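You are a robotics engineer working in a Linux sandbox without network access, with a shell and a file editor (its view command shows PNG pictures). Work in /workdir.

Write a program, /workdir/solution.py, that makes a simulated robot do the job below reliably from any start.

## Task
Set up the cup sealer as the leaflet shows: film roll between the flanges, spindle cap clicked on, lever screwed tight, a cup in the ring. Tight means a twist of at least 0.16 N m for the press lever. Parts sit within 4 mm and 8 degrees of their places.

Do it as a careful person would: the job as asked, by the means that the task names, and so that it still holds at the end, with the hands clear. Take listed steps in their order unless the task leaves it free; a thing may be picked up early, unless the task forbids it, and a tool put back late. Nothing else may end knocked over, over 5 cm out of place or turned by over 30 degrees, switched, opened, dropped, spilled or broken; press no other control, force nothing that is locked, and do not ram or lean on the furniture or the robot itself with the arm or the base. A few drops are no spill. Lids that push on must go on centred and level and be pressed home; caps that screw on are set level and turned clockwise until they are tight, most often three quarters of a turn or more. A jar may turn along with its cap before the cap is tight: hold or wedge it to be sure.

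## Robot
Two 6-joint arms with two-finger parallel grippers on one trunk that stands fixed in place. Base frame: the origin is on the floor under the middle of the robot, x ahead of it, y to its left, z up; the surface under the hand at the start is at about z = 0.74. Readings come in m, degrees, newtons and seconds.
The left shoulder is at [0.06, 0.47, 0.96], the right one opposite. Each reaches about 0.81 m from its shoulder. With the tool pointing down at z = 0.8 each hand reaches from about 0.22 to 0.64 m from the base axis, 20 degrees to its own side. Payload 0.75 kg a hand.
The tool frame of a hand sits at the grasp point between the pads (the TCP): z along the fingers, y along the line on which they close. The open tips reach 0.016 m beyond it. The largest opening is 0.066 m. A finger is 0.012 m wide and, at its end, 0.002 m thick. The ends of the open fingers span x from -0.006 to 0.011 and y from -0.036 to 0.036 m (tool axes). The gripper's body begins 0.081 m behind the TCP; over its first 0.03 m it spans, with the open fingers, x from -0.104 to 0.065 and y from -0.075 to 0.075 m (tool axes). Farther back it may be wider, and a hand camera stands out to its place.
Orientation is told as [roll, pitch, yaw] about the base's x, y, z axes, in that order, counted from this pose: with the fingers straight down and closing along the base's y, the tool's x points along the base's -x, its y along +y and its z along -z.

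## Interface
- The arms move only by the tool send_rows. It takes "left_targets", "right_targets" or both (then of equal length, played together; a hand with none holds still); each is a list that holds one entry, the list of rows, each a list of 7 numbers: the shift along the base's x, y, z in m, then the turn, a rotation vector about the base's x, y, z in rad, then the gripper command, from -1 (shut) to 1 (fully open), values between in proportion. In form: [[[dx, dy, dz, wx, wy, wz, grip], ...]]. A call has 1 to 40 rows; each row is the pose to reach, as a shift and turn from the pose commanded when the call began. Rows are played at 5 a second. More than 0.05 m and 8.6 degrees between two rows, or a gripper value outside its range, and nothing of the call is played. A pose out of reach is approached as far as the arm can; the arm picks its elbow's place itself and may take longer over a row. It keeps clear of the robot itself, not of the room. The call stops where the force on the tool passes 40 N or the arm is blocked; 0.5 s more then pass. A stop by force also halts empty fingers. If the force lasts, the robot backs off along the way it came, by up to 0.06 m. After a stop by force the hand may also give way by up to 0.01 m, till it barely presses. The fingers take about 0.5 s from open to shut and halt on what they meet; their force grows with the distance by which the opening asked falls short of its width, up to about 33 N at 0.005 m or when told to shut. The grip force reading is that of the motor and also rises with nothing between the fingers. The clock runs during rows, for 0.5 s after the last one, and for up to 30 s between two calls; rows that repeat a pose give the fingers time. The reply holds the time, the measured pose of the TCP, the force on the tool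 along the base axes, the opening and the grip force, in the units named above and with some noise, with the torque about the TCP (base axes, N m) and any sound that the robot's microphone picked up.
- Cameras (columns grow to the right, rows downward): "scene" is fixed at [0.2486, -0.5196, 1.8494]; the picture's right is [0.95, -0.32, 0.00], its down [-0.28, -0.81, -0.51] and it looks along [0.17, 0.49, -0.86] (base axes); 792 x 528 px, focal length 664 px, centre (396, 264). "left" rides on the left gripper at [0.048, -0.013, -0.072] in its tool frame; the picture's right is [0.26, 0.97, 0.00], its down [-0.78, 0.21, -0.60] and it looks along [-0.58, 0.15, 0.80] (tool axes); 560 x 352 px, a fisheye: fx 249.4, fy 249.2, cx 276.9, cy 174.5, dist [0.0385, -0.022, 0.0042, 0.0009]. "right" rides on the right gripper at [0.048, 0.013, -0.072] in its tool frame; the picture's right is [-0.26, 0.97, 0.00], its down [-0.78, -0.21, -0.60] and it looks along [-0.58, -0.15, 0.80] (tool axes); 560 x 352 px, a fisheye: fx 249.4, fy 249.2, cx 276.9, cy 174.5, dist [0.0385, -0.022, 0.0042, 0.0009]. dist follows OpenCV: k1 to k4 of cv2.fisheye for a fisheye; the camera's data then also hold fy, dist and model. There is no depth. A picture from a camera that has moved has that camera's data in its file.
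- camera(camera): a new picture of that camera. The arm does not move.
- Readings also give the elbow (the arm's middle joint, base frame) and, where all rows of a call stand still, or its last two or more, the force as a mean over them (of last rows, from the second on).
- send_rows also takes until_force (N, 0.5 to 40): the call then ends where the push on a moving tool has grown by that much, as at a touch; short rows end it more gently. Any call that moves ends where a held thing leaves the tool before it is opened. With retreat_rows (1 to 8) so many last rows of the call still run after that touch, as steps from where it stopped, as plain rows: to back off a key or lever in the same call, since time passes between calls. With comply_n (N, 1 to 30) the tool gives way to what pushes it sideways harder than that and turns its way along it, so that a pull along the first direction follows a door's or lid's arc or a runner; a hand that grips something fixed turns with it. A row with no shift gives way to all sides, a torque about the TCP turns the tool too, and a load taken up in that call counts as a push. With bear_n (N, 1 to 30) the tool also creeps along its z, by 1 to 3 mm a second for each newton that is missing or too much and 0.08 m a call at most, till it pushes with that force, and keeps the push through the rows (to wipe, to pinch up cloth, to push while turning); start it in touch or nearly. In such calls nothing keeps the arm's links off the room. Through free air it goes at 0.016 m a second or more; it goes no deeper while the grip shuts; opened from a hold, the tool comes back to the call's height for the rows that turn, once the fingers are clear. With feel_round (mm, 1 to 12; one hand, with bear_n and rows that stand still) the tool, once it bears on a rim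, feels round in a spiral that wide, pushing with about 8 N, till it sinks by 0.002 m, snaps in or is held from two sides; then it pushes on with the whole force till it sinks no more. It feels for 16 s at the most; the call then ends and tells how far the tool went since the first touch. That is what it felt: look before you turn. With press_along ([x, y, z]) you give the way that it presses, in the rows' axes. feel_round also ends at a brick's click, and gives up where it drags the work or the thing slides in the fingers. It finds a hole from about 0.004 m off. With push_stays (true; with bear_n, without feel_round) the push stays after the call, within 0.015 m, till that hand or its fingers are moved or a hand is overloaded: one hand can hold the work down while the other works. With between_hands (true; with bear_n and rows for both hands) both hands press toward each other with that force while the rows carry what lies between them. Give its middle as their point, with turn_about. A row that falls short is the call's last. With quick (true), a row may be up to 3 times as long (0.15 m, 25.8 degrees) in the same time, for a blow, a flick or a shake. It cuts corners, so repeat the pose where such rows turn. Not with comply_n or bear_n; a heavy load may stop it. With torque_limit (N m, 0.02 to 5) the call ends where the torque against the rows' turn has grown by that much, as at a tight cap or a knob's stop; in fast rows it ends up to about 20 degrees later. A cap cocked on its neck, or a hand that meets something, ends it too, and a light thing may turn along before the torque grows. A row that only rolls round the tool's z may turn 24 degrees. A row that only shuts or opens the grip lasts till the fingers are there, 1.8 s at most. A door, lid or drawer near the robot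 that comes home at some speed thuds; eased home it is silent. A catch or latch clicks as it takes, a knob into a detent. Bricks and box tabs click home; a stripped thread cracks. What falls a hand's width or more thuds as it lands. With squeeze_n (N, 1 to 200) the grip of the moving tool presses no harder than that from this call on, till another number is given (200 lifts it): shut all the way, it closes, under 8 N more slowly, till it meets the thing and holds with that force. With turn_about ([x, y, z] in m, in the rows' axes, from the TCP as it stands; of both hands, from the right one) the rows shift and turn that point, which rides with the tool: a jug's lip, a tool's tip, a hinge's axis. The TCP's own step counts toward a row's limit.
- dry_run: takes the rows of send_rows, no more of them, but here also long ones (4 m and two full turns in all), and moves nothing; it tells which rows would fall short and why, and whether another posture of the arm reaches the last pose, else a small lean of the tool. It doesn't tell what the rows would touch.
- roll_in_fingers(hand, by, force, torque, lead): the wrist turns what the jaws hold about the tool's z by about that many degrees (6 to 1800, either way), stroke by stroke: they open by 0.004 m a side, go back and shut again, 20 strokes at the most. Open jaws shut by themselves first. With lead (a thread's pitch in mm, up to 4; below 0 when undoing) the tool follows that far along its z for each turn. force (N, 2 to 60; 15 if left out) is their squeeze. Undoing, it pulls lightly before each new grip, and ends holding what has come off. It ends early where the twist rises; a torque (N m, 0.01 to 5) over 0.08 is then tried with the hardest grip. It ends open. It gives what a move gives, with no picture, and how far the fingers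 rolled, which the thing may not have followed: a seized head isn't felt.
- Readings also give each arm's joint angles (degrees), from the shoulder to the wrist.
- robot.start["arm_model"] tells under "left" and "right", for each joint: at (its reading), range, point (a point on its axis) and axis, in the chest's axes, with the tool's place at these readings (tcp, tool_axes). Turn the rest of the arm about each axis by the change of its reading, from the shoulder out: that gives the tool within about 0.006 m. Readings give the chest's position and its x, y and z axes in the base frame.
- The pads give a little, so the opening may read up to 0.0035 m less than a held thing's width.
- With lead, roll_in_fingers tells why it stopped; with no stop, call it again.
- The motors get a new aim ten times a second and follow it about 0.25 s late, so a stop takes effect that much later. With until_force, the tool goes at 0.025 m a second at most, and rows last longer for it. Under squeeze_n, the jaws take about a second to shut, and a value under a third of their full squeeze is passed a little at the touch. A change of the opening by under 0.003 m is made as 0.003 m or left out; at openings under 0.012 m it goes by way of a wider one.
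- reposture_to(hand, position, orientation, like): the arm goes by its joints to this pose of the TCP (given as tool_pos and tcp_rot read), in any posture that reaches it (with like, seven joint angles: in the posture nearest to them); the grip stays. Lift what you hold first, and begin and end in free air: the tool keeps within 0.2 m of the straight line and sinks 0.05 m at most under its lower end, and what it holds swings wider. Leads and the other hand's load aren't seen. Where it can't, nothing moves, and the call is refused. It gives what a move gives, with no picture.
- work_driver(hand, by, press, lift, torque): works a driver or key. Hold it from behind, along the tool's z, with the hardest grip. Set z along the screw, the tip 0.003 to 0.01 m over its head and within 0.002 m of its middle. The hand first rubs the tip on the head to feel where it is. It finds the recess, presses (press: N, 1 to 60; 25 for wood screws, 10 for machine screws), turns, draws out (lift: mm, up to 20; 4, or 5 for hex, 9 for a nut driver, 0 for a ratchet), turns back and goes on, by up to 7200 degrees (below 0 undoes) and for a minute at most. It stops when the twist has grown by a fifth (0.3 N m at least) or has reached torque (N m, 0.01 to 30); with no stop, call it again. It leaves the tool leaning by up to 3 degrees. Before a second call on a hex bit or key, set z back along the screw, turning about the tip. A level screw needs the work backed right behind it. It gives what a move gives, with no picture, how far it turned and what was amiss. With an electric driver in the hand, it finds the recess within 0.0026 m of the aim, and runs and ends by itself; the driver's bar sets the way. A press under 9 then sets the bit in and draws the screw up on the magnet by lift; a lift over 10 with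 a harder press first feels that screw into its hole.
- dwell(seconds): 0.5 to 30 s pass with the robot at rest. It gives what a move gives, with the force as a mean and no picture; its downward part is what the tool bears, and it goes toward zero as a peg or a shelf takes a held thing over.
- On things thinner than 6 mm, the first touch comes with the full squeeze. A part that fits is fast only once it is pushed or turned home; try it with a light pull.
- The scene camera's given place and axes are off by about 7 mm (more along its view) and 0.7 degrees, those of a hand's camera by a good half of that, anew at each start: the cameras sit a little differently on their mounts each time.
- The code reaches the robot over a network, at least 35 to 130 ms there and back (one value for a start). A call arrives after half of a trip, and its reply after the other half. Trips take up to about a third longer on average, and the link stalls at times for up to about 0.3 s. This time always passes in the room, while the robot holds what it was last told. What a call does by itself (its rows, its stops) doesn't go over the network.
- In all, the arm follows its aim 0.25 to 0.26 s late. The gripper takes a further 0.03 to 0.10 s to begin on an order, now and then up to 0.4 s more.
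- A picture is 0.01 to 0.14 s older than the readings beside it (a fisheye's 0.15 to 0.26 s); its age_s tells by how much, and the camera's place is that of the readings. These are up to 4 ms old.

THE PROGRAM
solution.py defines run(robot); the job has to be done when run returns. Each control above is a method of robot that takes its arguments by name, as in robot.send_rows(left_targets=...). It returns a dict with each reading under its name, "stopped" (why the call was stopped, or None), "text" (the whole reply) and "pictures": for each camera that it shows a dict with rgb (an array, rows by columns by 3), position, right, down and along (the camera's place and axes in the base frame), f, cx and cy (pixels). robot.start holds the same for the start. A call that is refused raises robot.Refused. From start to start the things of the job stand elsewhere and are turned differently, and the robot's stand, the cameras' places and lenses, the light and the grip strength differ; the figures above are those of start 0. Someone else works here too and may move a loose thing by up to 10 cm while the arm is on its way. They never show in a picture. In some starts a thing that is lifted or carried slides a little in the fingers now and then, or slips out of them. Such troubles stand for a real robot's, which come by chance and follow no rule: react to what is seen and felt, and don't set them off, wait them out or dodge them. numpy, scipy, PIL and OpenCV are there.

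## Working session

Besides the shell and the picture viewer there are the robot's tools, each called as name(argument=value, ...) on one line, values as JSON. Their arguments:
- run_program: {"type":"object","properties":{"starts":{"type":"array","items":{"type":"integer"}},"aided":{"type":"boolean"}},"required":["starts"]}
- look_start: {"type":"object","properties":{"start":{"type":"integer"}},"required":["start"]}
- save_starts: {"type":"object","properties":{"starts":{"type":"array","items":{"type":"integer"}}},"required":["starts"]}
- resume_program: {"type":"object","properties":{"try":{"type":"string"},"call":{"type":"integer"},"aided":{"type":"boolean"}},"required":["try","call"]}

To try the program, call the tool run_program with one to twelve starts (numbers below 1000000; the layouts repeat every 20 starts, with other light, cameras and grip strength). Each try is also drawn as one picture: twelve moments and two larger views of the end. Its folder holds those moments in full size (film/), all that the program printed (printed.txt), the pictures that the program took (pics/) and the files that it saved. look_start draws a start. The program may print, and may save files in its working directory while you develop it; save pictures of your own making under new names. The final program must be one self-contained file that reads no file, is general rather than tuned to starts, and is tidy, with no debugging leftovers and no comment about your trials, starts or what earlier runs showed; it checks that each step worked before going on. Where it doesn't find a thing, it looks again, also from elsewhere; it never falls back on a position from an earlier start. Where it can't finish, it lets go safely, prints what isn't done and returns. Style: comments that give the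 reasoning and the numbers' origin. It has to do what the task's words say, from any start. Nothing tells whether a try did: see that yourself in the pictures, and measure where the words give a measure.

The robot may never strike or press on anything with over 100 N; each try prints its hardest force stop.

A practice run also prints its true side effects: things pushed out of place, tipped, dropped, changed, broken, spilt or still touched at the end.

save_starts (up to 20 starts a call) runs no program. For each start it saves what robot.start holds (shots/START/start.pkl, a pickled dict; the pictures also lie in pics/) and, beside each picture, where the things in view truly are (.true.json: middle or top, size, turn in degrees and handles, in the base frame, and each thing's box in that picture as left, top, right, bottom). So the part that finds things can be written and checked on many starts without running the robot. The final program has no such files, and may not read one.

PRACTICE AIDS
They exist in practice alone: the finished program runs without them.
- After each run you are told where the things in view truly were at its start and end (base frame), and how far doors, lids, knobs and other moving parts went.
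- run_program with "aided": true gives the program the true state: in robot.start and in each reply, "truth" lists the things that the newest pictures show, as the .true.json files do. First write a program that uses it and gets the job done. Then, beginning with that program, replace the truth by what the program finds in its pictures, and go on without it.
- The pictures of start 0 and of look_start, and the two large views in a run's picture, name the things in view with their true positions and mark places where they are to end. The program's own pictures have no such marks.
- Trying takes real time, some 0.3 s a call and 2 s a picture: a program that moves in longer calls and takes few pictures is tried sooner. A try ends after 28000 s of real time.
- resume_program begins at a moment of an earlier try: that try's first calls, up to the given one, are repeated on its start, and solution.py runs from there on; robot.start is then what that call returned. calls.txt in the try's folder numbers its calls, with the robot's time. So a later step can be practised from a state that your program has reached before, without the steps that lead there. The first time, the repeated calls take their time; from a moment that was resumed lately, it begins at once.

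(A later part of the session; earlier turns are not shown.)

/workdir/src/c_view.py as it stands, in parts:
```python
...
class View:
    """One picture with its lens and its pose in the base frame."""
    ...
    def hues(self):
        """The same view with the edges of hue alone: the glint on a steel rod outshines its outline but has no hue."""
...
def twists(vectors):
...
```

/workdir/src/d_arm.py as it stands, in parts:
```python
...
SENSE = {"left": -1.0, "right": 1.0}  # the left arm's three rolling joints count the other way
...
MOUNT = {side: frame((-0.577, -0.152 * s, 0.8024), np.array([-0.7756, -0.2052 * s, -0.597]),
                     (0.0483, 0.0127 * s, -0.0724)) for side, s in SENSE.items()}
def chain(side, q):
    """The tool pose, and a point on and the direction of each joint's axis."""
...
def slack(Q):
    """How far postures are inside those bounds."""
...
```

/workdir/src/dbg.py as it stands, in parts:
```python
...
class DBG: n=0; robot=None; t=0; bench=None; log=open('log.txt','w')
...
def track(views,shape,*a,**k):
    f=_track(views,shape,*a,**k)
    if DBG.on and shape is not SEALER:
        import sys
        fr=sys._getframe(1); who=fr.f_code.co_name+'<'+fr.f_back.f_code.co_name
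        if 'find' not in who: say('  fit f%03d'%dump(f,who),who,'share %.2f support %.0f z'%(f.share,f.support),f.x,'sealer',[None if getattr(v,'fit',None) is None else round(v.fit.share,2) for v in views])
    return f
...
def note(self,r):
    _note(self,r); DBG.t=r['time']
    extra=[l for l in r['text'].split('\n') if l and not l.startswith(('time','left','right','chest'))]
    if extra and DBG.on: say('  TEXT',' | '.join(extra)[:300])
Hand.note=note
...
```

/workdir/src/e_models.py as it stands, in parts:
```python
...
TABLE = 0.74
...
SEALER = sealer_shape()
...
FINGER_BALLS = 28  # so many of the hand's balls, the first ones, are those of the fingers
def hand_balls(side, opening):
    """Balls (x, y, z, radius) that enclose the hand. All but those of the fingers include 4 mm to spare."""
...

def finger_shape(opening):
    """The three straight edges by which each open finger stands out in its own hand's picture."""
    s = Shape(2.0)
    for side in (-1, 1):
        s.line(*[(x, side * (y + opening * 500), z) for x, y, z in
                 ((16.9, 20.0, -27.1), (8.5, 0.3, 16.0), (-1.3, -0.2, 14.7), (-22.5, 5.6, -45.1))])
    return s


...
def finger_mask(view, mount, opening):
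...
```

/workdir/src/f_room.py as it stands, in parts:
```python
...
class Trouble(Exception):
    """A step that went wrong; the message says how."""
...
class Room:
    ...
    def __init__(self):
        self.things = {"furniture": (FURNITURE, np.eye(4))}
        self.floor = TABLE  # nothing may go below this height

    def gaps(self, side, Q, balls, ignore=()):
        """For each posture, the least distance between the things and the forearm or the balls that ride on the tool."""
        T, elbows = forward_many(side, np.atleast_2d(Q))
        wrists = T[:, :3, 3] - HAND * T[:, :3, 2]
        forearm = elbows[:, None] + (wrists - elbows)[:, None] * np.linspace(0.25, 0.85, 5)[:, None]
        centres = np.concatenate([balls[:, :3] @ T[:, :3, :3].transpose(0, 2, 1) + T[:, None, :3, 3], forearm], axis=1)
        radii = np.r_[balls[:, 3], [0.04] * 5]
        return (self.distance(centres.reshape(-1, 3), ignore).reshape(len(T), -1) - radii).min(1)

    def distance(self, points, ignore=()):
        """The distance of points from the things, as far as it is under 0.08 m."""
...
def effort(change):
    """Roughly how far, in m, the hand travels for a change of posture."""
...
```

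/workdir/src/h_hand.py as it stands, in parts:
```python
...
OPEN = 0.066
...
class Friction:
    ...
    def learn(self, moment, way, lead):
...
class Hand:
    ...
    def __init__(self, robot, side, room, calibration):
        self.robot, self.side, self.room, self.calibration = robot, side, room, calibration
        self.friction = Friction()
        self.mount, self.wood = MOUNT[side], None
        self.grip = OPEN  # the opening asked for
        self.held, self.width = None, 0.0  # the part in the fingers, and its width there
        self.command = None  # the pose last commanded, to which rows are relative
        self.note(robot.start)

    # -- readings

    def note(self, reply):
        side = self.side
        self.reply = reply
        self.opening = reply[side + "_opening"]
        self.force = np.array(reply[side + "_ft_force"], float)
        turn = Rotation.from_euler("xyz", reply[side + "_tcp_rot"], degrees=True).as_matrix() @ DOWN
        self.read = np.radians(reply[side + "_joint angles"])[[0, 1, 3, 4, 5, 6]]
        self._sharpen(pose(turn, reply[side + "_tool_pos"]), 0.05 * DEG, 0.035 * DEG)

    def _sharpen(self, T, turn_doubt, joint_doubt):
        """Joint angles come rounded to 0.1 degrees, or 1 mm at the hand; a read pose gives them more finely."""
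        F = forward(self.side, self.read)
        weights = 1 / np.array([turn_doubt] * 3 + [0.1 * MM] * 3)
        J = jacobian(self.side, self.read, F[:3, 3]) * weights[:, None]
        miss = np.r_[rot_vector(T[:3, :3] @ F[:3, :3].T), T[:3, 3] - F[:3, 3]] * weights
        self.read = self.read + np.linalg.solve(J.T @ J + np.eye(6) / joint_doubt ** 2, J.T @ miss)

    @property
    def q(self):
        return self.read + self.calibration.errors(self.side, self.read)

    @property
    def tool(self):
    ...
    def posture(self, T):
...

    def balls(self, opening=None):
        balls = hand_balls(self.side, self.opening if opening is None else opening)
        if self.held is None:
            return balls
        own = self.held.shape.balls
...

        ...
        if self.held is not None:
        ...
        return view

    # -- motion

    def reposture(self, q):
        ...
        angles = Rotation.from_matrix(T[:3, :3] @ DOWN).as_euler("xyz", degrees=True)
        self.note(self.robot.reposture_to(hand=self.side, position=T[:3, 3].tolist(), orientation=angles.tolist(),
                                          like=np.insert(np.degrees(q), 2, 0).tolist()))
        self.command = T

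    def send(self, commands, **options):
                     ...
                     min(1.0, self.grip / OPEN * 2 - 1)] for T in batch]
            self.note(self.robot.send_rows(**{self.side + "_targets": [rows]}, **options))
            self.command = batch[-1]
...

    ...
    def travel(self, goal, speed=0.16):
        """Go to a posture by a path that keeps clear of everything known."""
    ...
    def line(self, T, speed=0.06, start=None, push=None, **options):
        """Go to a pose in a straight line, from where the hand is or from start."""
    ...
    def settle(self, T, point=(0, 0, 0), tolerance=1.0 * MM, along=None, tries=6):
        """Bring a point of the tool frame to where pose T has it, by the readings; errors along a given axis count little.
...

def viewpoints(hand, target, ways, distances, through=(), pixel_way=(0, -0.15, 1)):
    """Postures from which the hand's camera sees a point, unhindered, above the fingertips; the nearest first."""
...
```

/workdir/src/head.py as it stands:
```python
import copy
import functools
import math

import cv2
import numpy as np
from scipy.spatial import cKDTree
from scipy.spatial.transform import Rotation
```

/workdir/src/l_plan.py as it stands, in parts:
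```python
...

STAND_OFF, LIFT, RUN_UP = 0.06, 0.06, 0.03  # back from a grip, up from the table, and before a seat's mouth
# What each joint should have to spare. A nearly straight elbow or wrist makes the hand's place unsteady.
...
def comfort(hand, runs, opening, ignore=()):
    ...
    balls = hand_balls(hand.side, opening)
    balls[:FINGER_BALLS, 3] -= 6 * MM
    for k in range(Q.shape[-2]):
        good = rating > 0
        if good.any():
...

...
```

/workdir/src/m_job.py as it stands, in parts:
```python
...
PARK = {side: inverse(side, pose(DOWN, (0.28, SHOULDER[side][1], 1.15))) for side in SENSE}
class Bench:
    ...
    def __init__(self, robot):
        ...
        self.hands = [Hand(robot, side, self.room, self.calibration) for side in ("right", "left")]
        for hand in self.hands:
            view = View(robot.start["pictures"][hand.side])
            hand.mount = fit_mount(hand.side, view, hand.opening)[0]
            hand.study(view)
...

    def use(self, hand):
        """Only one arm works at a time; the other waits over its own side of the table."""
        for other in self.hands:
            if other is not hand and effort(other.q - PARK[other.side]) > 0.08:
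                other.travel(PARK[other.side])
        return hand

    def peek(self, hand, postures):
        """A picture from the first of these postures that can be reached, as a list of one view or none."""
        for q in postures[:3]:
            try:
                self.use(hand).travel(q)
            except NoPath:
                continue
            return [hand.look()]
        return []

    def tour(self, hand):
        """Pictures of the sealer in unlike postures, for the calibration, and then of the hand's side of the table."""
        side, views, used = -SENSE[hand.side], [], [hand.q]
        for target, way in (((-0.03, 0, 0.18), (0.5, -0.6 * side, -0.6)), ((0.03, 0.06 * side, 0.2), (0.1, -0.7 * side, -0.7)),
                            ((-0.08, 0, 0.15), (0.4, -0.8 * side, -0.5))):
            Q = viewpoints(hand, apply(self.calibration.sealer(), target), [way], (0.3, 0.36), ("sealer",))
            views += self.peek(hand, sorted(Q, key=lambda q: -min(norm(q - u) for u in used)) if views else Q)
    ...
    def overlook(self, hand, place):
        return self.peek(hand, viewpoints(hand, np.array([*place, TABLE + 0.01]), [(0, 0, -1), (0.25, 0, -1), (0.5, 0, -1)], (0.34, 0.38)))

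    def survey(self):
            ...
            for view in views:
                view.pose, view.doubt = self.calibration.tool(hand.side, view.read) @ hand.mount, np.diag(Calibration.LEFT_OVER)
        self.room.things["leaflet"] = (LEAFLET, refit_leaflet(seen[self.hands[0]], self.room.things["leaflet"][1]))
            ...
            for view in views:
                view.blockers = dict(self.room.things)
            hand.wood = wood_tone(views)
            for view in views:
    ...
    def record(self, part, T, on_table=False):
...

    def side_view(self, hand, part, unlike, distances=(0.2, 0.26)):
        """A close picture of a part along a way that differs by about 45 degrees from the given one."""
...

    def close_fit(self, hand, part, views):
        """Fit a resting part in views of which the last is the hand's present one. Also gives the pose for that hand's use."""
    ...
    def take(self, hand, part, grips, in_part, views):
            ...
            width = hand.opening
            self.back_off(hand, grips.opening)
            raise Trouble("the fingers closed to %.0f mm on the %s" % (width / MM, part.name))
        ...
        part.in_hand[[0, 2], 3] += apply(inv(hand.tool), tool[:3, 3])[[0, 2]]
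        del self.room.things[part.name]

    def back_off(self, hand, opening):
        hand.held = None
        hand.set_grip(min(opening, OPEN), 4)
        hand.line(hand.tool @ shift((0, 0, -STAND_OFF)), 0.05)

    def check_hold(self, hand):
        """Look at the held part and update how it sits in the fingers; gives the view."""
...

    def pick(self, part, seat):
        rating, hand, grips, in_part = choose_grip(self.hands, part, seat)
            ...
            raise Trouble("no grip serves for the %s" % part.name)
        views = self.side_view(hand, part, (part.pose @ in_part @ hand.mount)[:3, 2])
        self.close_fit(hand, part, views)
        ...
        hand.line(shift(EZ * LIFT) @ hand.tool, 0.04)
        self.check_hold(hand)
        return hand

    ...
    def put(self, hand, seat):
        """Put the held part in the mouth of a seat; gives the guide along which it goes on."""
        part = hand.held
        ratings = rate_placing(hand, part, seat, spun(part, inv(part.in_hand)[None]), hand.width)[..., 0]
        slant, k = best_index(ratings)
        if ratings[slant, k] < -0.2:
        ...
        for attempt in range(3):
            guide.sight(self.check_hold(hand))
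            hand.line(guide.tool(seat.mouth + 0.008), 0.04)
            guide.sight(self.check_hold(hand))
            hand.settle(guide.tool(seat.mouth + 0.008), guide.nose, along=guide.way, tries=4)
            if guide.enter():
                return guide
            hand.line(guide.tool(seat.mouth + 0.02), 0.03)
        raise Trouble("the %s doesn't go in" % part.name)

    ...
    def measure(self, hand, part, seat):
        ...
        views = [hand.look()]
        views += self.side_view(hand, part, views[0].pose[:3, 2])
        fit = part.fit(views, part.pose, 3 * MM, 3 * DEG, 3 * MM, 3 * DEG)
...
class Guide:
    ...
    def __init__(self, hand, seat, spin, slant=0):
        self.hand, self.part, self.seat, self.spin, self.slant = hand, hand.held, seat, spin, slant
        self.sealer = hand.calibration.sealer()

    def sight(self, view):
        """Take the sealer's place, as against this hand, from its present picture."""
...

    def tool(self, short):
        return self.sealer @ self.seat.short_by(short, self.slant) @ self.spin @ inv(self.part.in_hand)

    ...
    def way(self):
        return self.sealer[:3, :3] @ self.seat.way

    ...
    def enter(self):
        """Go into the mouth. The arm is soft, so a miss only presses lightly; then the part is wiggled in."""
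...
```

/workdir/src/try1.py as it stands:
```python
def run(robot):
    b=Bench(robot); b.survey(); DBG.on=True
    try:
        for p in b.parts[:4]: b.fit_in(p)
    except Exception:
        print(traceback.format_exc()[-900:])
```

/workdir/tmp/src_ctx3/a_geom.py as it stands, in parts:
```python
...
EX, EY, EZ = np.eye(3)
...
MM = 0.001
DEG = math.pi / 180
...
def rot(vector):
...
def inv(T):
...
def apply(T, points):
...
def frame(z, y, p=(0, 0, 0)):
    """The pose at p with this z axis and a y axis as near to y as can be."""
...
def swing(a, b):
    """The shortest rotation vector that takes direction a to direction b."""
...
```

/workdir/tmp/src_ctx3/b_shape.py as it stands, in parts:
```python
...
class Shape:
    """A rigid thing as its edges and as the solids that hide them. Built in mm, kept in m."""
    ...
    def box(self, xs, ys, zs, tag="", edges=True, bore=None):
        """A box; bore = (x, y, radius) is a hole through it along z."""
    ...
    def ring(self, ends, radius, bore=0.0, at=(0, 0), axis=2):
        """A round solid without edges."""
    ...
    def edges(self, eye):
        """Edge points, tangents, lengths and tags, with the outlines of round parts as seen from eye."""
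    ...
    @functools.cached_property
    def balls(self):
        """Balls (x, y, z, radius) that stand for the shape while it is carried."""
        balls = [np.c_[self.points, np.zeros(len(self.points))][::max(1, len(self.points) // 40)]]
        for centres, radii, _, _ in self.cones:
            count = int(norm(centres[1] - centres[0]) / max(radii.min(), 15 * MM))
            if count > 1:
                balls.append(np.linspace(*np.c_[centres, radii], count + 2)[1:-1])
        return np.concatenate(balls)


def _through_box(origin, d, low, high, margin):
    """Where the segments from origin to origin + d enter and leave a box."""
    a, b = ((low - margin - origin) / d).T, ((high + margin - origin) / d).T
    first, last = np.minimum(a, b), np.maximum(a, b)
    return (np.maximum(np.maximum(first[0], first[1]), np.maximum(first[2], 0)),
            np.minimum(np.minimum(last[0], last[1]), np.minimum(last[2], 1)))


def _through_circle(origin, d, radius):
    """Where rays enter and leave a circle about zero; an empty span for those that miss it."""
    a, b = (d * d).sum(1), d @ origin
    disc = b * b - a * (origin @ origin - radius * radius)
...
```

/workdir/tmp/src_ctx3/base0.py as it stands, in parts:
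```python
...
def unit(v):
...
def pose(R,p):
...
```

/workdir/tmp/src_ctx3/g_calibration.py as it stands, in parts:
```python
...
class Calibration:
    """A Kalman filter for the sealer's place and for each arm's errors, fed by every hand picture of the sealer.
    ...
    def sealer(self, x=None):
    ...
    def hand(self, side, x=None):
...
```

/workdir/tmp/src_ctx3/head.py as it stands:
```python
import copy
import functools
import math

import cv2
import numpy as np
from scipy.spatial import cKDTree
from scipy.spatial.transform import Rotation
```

```bash
cd /workdir/runs/013_start1 && cat log.txt | cut -c1-220 && cat > /workdir/fm.py <<'E'
import sys,glob
from PIL import Image
# fm.py run scale n1 n2 ...: montage of fit dumps
run=glob.glob('/workdir/runs/%s*'%sys.argv[1])[0]; sc=float(sys.argv[2]); tiles=[]
for n in sys.argv[3:]:
    I=Image.open('%s/f%03d.jpg'%(run,int(n)))
    for x in range(0,I.width,840): tiles.append(I.crop((x,0,x+840,528)).resize((int(840*sc),int(528*sc)),Image.LANCZOS))
cols=max(1,int(1700//(840*sc))); cols=min(cols,len(tiles)); w,h=tiles[0].size
M=Image.new('RGB',(w*cols,h*((len(tiles)+cols-1)//cols)))
for k,t in enumerate(tiles): M.paste(t,(k%cols*w,k//cols*h))
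M.save('/workdir/tmp/a.png')
E
python3 /workdir/fm.py 013 1 2 3 4
```

```text
 104.5 choose inner flange 1.14 right 0 p [-21.3  28.4   2. ] z [ 1.  -0.3  0. ]
 128.0   travel l [ -0. -24.  96.  -0. 108.  -0.] err [-0.  -0.4  0.  -0.   0.1  0.2]
 133.0   travel r [ 16.   8. 116.  29.  46. -69.] err [ 0.5  0.2 -0.2 -0.5  0.1  0.7]
 133.0   fit f001 fit<close_fit share 0.67 support 58 z [ 0.   0.   0.1 -0.6 -0.6 -0.4] sealer [np.float64(0.66)]
 133.0 choose inner flange 1.14 right 0 p [-25.9  24.3   2. ] z [ 1.  -0.1  0. ]
 140.3   travel r [37. 28. 87. -4. 62. 20.] err [-0.2 -0.3  0.   0.4 -0.  -0.5]
 140.3   fit f002 fit<close_fit share 0.73 support 147 z [ 0.4  0.1 -0.2  0.2  0.2  0. ] sealer [np.float64(0.66), np.float64(0.79)]
 143.0   line r err [-0.8  0.6 -0. ] F [-5.3 -3.4 -1.3] q [36. 30. 88. -4. 57. 20.]
 143.0   settle 1.0 [-0.8  0.6 -0. ]
 145.8   line r err [ 0.3 -2.5  0.1] F [-1.7 -1.4 -0.6] q [35. 34. 89. -4. 53. 20.]
 147.2   settle 0.5 [ 0.   0.3 -0. ]
 149.1   grip 3.1 force 32.6
 152.3   line r err [-0.4  0.5 -4.2] F [ 6.8  4.8 -0.7] q [35. 29. 86. -3. 61. 19.]
 152.3   fit f003 check_hold<pick share 0.78 support 32 z [-0.5 -0.3  0.1 -0.4 -0.5  0.1] sealer [np.float64(0.8)]
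 156.3   travel r [ 50.  25.  72. -50.  54.  70.] err [ 0.   0.1 -0.4  0.3  0.3 -0.5]
 156.3   fit f004 check_hold<put share 0.80 support 30 z [ 0.4  0.2  0.1 -0.3  0.2  0.6] sealer [np.float64(0.75)]
```

View /workdir/tmp/a.png

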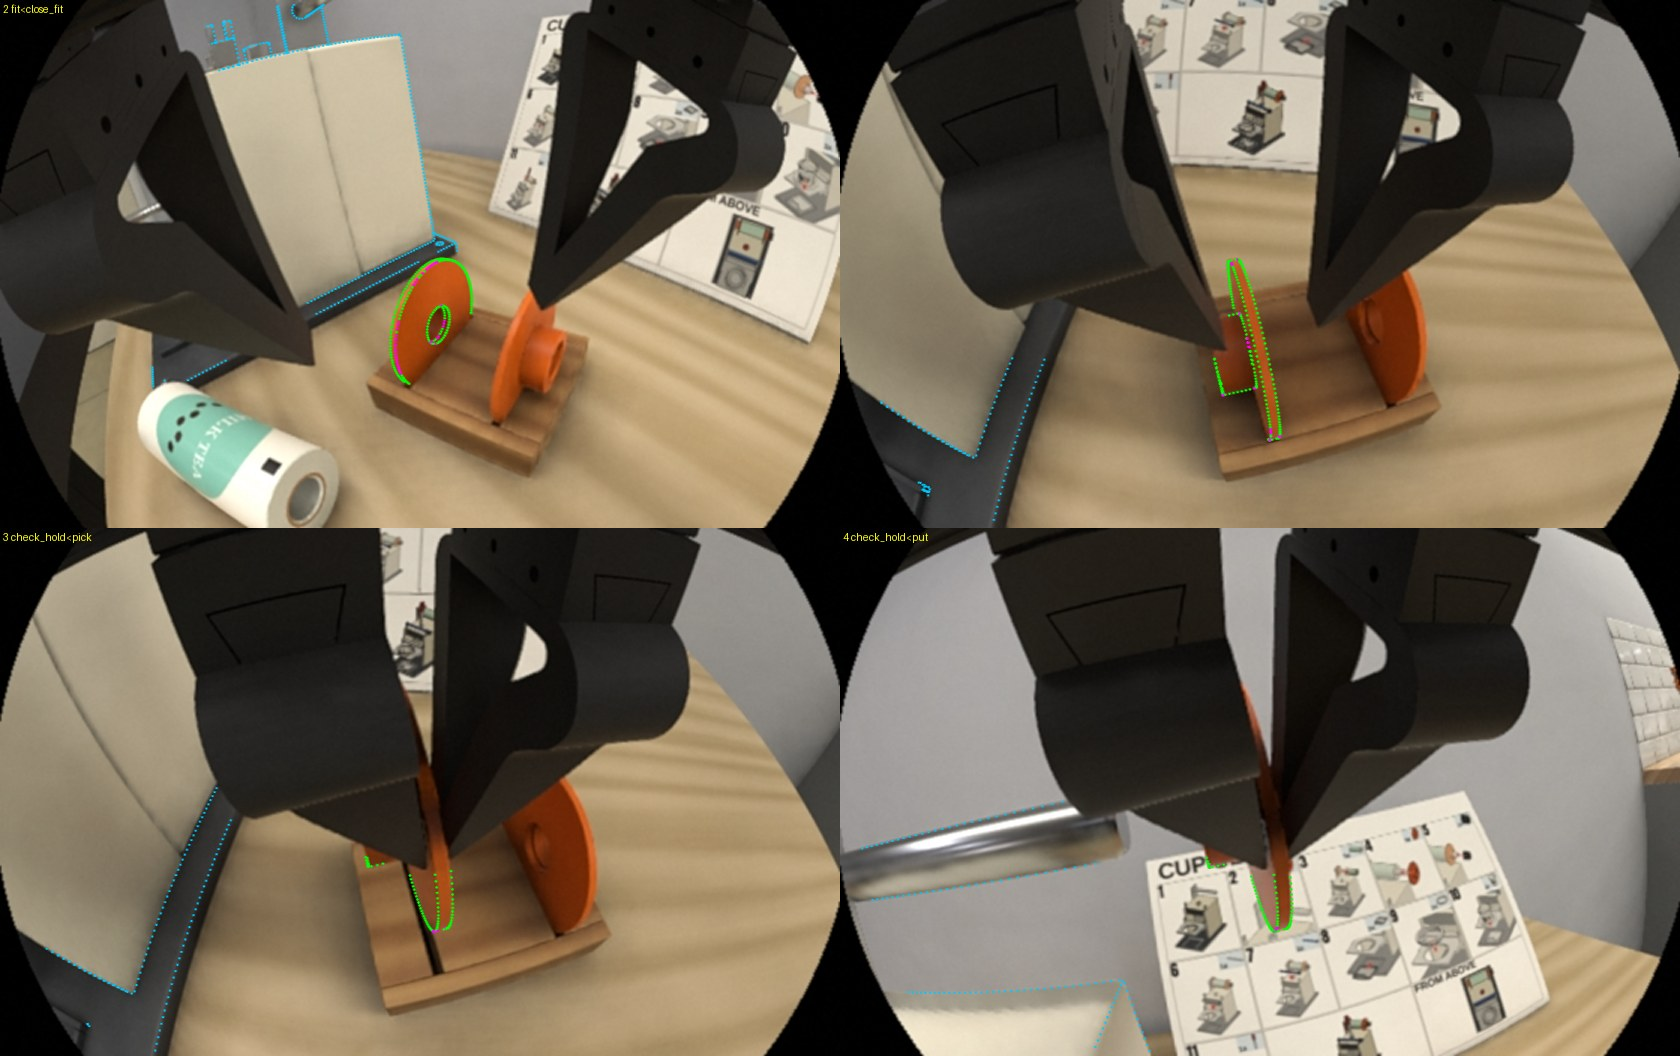

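```bash
cd /workdir && export OMP_NUM_THREADS=1 OPENBLAS_NUM_THREADS=1 && python3 - <<'E'
p='/workdir/src/e_models.py'; s=open(p).read()
s=s.replace('''def finger_shape(opening):''','''def hand_shape(opening):
    """The hand as boxes: what it hides from the other hand's camera, and what the other arm has to keep clear of."""
    s, pad = Shape(), opening * 500
    for xs, ys, zs in (((-7, 12), (0, 6), (0, 16)), ((-14, 16), (0, 15), (-20, 0)), ((-25, 30), (2, 25), (-81, -20))):
        for side in (-1, 1):
            s.box(xs, side * (pad + np.array(ys)), zs, edges=False)
    return (s.box((-24, 20), (-77, 77), (-104, -76), edges=False).box((-107, 0), (-31, 31), (-140, -85), edges=False)
            .box((0, 66), (-28, 28), (-112, -66), edges=False).ring((-245, -100), 42))


LIMB = Shape().ring((-30, 300), 40)  # a forearm or an upper arm


def finger_shape(opening):''')
open(p,'w').write(s)

p='/workdir/src/f_room.py'; s=open(p).read()
s=s.replace('''        self.floor = TABLE  # nothing may go below this height
''','''        self.floor = TABLE  # nothing may go below this height
        self.own = {side: () for side in SENSE}  # the names of each arm's own links and load
''')
s=s.replace("self.distance(centres.reshape(-1, 3), ignore)","self.distance(centres.reshape(-1, 3), (*ignore, *self.own[side]))")
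open(p,'w').write(s)

p='/workdir/src/h_hand.py'; s=open(p).read()
s=s.replace('''        self.note(robot.start)

    # -- readings

    def note(self, reply):
        side = self.side
''','''        self.other = None
        self.note(robot.start)

    # -- readings

    def call(self, control, **arguments):
        reply = getattr(self.robot, control)(**arguments)
        self.other.note(reply)
        self.note(reply)
        return reply

    def note(self, reply):
        side = self.side
''')
s=s.replace('''        self._sharpen(pose(turn, reply[side + "_tool_pos"]), 0.05 * DEG, 0.035 * DEG)
''','''        self._sharpen(pose(turn, reply[side + "_tool_pos"]), 0.05 * DEG, 0.035 * DEG)
        self.announce()

    def announce(self):
        """Tell the room where this arm and its load are."""
        tool, (shoulder, _, elbow, wrist, _, _), _ = chain(self.side, self.q)
        own = {self.side + " hand": (hand_shape(self.opening), tool),
               self.side + " forearm": (LIMB, frame(wrist - elbow, EY, elbow)),
               self.side + " upper arm": (LIMB, frame(elbow - shoulder, EY, shoulder))}
        if self.held is not None:
            self.held.pose = self.tool @ self.held.in_hand
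            own[self.held.name] = (self.held.shape, self.held.pose)
        self.room.things.update(own)
        self.room.own[self.side] = tuple(own)
''')
a=s.index('    def balls(self'); b=s.index('    # -- motion')
s=s[:a]+'''    def balls(self):
        if self.held is None:
            return hand_balls(self.side, max(self.opening, self.grip))
        own = self.held.shape.balls
        return np.r_[hand_balls(self.side, self.opening), np.c_[apply(self.held.in_hand, own[:, :3]), own[:, 3]]]

    def look(self):
        view = View(self.call("camera", camera=self.side)["pictures"][self.side])
        self._sharpen(view.given @ inv(MOUNT[self.side]), 0.02 * DEG, 0.1 * DEG)
        return self.study(view)

    def study(self, view):
        """Tell a picture what is in its way, and find its true pose from the sealer in it."""
        view.usable &= ~finger_mask(view, self.mount, self.opening)
        view.blockers = {name: thing for name, thing in self.room.things.items() if not name.startswith(self.side)}
        view.wood, view.read = self.wood, {hand.side: hand.read for hand in (self, self.other)}
        self.calibration.learn(self.side, self.read, self.mount, view)
        view.blockers["sealer"] = self.room.things["sealer"] = (SEALER, self.calibration.sealer())
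        return view

'''+s[b:]
s=s.replace('''        self.note(self.robot.reposture_to(hand=self.side, position=T[:3, 3].tolist(), orientation=angles.tolist(),
                                          like=np.insert(np.degrees(q), 2, 0).tolist()))''','''        self.call("reposture_to", hand=self.side, position=T[:3, 3].tolist(), orientation=angles.tolist(),
                  like=np.insert(np.degrees(q), 2, 0).tolist())''')
s=s.replace('''self.note(self.robot.send_rows(**{self.side + "_targets": [rows]}, **options))''','''self.call("send_rows", **{self.side + "_targets": [rows]}, **options)''')
a=s.index('def viewpoints(')
s=s[:a]+'''def viewpoints(hand, target, ways, distances, costs=0.0):
    """Postures from which the hand's camera looks at a point, which then shows just beyond the open fingertips.

    The best come first: by the cost given for each way, by how near they look from and by how far the arm must go."""
    rolls = twists(np.outer(np.arange(0, 360, 15) * DEG, (0, 0, 1, 0, 0, 0)))
    centring = pose(rot(swing(unit((0, -0.15, 1)), EZ))) @ inv(hand.mount)
    eyes = np.array([[frame(way, np.array([0.3, 1, 0.1]), target - unit(way) * d) for d in distances] for way in ways])
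    Q = hand.posture(eyes[:, :, None] @ rolls @ centring)
    costs = (np.reshape(costs, (-1, 1, 1)) + 2 * np.array(distances)[:, None] + 0.5 * effort(Q - hand.q) + 0.1 * np.abs(Q[..., 3]))
    reached = slack(Q) > 3 * DEG
    Q = Q[reached][np.argsort(costs[reached])[:600]]
    return Q[hand.room.gaps(hand.side, Q, hand_balls(hand.side, OPEN)) > 0.03] if len(Q) else Q


'''
open(p,'w').write(s)

p='/workdir/src/l_plan.py'; s=open(p).read()
s=s.replace('''    balls[:FINGER_BALLS, 3] -= 6 * MM
''','''    balls[:FINGER_BALLS, 3] -= 6 * MM
    ignore = (*ignore, *(name for name in hand.room.things if name.startswith(tuple(SENSE))))  # the other arm will make way
''')
open(p,'w').write(s)

p='/workdir/src/m_job.py'; s=open(p).read()
s=s.replace('''        for hand in self.hands:
            view = View(robot.start["pictures"][hand.side])
''','''        for hand, other in (self.hands, self.hands[::-1]):
            hand.other = other
            view = View(robot.start["pictures"][hand.side])
''')
a=s.index('    def use(self'); b=s.index('    def tour(')
s=s[:a]+'''    def use(self, hand):
        """One arm works at a time; the other waits over its own side of the table."""
        other = hand.other
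        if other.held is None and effort(other.q - PARK[other.side]) > 0.08:
            other.travel(PARK[other.side])
        return hand

    def peek(self, hand, postures):
        """A picture from the first of these postures that can be reached, as a list of one view or none."""
        hand.grip = OPEN
        for q in postures[:3]:
            try:
                hand.travel(q)
            except NoPath:
                continue
            return [hand.look()]
        return []

'''+s[b:]
s=s.replace("side, views, used = -SENSE[hand.side], [], [hand.q]","side, views, used = -SENSE[self.use(hand).side], [], [hand.q]")
s=s.replace('''[way], (0.3, 0.36), ("sealer",))''','''[way], (0.3, 0.36))''')
s=s.replace('''        return self.peek(hand, viewpoints(hand, np.array([*place, TABLE + 0.01]), [(0, 0, -1), (0.25, 0, -1), (0.5, 0, -1)], (0.34, 0.38)))''','''        target, ways = np.array([*place, TABLE + 0.01]), np.array([(0, 0, -1), (0.25, 0, -1), (0.5, 0, -1)])
        hidden = [self.room.hidden(target - 0.34 * way, target[None], self.room.own[hand.side])[0] for way in ways]
        return self.peek(hand, viewpoints(hand, target, ways, (0.34, 0.38), 0.1 * np.arange(3) + hidden))''')
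s=s.replace("view.pose, view.doubt = self.calibration.tool(hand.side, view.read) @ hand.mount, np.diag(Calibration.LEFT_OVER)","view.pose = self.calibration.tool(hand.side, view.read[hand.side]) @ hand.mount\n                view.doubt = np.diag(Calibration.LEFT_OVER)")
s=s.replace('''                view.blockers = dict(self.room.things)
''','''                view.blockers.update({name: self.room.things[name] for name in ("sealer", "leaflet")})
''')
a=s.index('    def side_view('); b=s.index('    def close_fit(')
s=s[:a]+'''    def side_view(self, hand, part, unlike=(), target=None):
        """A close picture that shows much of a part, along a way well apart from the given ones."""
        target = part.middle if target is None else target
        ways = np.array([(math.cos(a) * math.cos(b), math.sin(a) * math.cos(b), -math.sin(b))
                         for b, count in ((88 * DEG, 1), (62 * DEG, 8), (40 * DEG, 14), (20 * DEG, 18))
                         for a in np.arange(count) * 2 * math.pi / count])
        own = [name for name in self.room.things if name.startswith(hand.side)]
        costs = []
        for way in ways:
            points = apply(part.pose, part.shape.edges(apply(inv(part.pose), target - 0.25 * way))[0][::4])
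            hidden = self.room.hidden(target - 0.25 * way, points, (*own, part.name)).mean()
            alike = max([0] + [1 - math.sqrt(max(0, 1 - (way @ other) ** 2)) / 0.75 for other in unlike])
            costs.append(1.5 * hidden + 1.2 * alike)
        return self.peek(hand, viewpoints(hand, target, ways, (0.18, 0.23, 0.29, 0.36), costs))

'''+s[b:]
s=s.replace('''        del self.room.things[part.name]

    def back_off(self, hand, opening):
        hand.held = None
''','''
    def back_off(self, hand, opening):
        hand.held = None
''')
a=s.index('    def check_hold('); b=s.index('    def pick(')
s=s[:a]+'''    def check_hold(self, hand, views):
        """Find how the held part sits in the fingers. The pictures are true to the sealer, so what the hand's own
        readings err by is taken up here too."""
        part, tool, carried = hand.held, hand.tool, []
        for view in views:
            # The hand may have moved since a picture was taken; the picture moves with it.
            move = tool @ inv(self.calibration.tool(hand.side, view.read[hand.side]))
            carried.append(copy.copy(view))
            carried[-1].pose = move @ view.pose
            carried[-1].blockers = {name: (shape, move @ T) for name, (shape, T) in view.blockers.items()}
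        # Flat pads leave it free to slide along them and to turn about the line on which they close.
        spread = np.diag([1.5 * DEG, 3 * DEG, 1.5 * DEG, 2.5 * MM, 1.2 * MM, 2.5 * MM])
        fit = track([v.hues() for v in carried] if part.glints else carried, part.shape, tool, spread, part.in_hand, (part.name,))
        if fit.share < 0.35 or fit.support < 15:
            return False
        part.in_hand = inv(tool) @ fit.pose
        hand.announce()
        return True

    def watch(self, hand, target):
        """Have the idle hand look at the held part from two sides, and then make way."""
        views = [hand.look()]
        for _ in range(2):
            views += self.side_view(hand.other, hand.held, [unit(target - v.pose[:3, 3]) for v in views[1:]], target)
        if not self.check_hold(hand, views):
            raise Trouble("the %s is not in the fingers as it was" % hand.held.name)
        self.use(hand)

'''+s[b:]
s=s.replace('''views = self.side_view(hand, part, (part.pose @ in_part @ hand.mount)[:3, 2])''','''views = self.side_view(self.use(hand), part, [(part.pose @ in_part @ hand.mount)[:3, 2]])''')
s=s.replace('''        self.check_hold(hand)
        return hand''','''        self.check_hold(hand, [hand.look()])
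        return hand''')
s=s.replace('''            guide.sight(self.check_hold(hand))
            hand.line(guide.tool(seat.mouth + 0.008), 0.04)
            guide.sight(self.check_hold(hand))
            hand.settle(guide.tool(seat.mouth + 0.008), guide.nose, along=guide.way, tries=4)
            if guide.enter():
                return guide
            hand.line(guide.tool(seat.mouth + 0.02), 0.03)
''','''            self.watch(hand, apply(guide.tool(seat.mouth + RUN_UP / 2), guide.nose))
            hand.line(guide.tool(seat.mouth + 0.006), 0.03)
            hand.settle(guide.tool(seat.mouth + 0.006), guide.nose, along=guide.way, tries=4)
            if guide.enter():
                return guide
            hand.line(guide.tool(seat.mouth + RUN_UP), 0.03)
''')
s=s.replace('''        part = hand.held
        self.record(part, hand.tool @ part.in_hand)
        self.back_off''','''        self.back_off''')
s=s.replace("views += self.side_view(hand, part, views[0].pose[:3, 2])","views += self.side_view(hand, part, [unit(part.middle - views[0].pose[:3, 3])])")
s=s.replace("            guide.sight(self.check_hold(hand))\n","")
a=s.index('    def sight('); b=s.index('    def tool(self, short')
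s=s[:a]+s[b:]
s=s.replace("        self.sealer = hand.calibration.sealer()\n","").replace("self.sealer @ self.seat","self.hand.calibration.sealer() @ self.seat").replace("self.sealer[:3, :3] @","self.hand.calibration.sealer()[:3, :3] @")
open(p,'w').write(s)
p='/workdir/src/l_plan.py'; s=open(p).read()
s=s.replace("0.06, 0.06, 0.03  #","0.06, 0.06, 0.025  #")
open(p,'w').write(s)
p='/workdir/src/dbg.py'; s=open(p).read()
s=s.replace("[None if getattr(v,'fit',None) is None else round(v.fit.share,2) for v in views]","' '.join('-' if getattr(v,'fit',None) is None else '%.2f/%.0f'%(v.fit.share,v.fit.support) for v in views)")
s=s.replace("    if extra and DBG.on:","    if extra and DBG.on and self.side=='left':")
open(p,'w').write(s)
E
./build.sh src/dbg.py src/try1.py
```

```text
(no output)
```

run_program(starts=[1])

```text
start 1: the program crashed; ended at 11 s after 4 calls; force stops 0; side effects: none; picture: runs/014_start1/film.png
truly, at the start (base frame, m): orange flange middle [0.48, -0.182, 0.788], turned 108.0 degrees; orange flange middle [0.505, -0.261, 0.788], turned 108.0 degrees; film roll middle [0.322, -0.186, 0.776], turned -149.0 degrees; steel roller middle [0.652, 0.228, 0.766], turned 91.0 degrees; blue winder middle [0.543, 0.309, 0.766], turned 86.0 degrees; drip pan middle [0.309, 0.501, 0.756], turned -53.0 degrees; cup ring middle [0.308, 0.267, 0.75], turned -91.0 degrees; plastic cup middle [0.444, 0.193, 0.792], turned -102.0 degrees; spindle cap middle [0.352, -0.325, 0.768], turned -112.0 degrees; press lever middle [0.51, 0.543, 0.753], turned -70.0 degrees; roll rest middle [0.322, -0.186, 0.746], turned -59.0 degrees; cap rest middle [0.352, -0.325, 0.746], turned -112.0 degrees; flange rest middle [0.493, -0.222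, 0.753], turned -72.0 degrees
truly, at the end (base frame, m): orange flange middle [0.48, -0.182, 0.788], turned 108.0 degrees; orange flange middle [0.505, -0.261, 0.788], turned 108.0 degrees; film roll middle [0.322, -0.186, 0.776], turned -149.0 degrees; steel roller middle [0.652, 0.228, 0.766], turned 91.0 degrees; blue winder middle [0.543, 0.309, 0.766], turned 86.0 degrees; drip pan middle [0.309, 0.501, 0.756], turned -53.0 degrees; cup ring middle [0.308, 0.267, 0.75], turned -91.0 degrees; plastic cup middle [0.444, 0.193, 0.792], turned -102.0 degrees; spindle cap middle [0.352, -0.325, 0.768], turned -112.0 degrees; press lever middle [0.51, 0.543, 0.753], turned -70.0 degrees; roll rest middle [0.322, -0.186, 0.746], turned -59.0 degrees; flange rest middle [0.493, -0.222, 0.753], turned -72.0 degrees; cap rest middle [0.352, -0.325, 0.746], turned -112.0 degrees; lever block middle [0.44, 0.43, 0.765], turned -90.0 degrees
Traceback (most recent call last):
  File "solution.py", line 1975, in run
    b=Bench(robot); b.survey(); DBG.on=True
                    ~~~~~~~~^^
  File "solution.py", line 1682, in survey
    seen = {hand: self.tour(hand) for hand in self.hands}
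                  ~~~~~~~~~^^^^^^
  File "solution.py", line 1668, in tour
    views += self.peek(hand, sorted(Q, key=lambda q: -min(norm(q - u) for u in used)) if views else Q)
             ~~~~~~~~~^^^^^^^^^^^^^^^^^^^^^^^^^^^^^^^^^^^^^^^^^^^^^^^^^^^^^^^^^^^^^^^^^^^^^^^^^^^^^^^^
  File "solution.py", line 1659, in peek
    return [hand.look()]
            ~~~~~~~~~^^
  File "solution.py", line 1045, in look
    view = View(self.call("camera", camera=self.side)["pictures"][self.side])
                ~~~~~~~~~^^^^^^^^^^^^^^^^^^^^^^^^^^^^
  File "solution.py", line 993, in call
    self.other.note(reply)
    ~~~~~~~~~~~~~~~^^^^^^^
  File "solution.py", line 1945, in note
    _note(self,r); DBG.t=r['time']
    ~~~~~^^^^^^^^
  File "solution.py", line 1000, in note
    self.opening = reply[side + "_opening"]
                   ~~~~~^^^^^^^^^^^^^^^^^^^
KeyError: 'left_opening'
```

```bash
cd /workdir && ls && wc -l src/*.py && cat build.sh
```

```text
__pycache__
ba0.py
build.sh
data.py
dev.py
finger_fit.py
fm.py
kin.py
modelfit.py
mont.py
partfit.py
pics
plantest.py
runs
sealer_fit.py
sealer_fit2.py
shots
solution.py
src
start0
t.py
tmp
why.py
   103 src/a_geom.py
   161 src/b_shape.py
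    86 src/base0.py
   278 src/c_view.py
    81 src/d_arm.py
    61 src/dbg.py
   145 src/e_models.py
    23 src/exp1.py
    62 src/exp2.py
    33 src/exp3.py
    31 src/exp4.py
    62 src/exp5.py
    42 src/exp6.py
    46 src/exp7.py
    20 src/exp8.py
    82 src/f_room.py
    76 src/g_calibration.py
   253 src/h_hand.py
     9 src/head.py
    40 src/i_scene.py
   186 src/j_parts.py
    99 src/k_kit.py
   104 src/l_plan.py
   295 src/m_job.py
     6 src/try1.py
  2384 total
#!/bin/bash
# build.sh [extra files]: solution.py = modules + extras
cd /workdir; cat src/head.py src/[a-z]_*.py "$@" > solution.py; python3 -m py_compile solution.py
```

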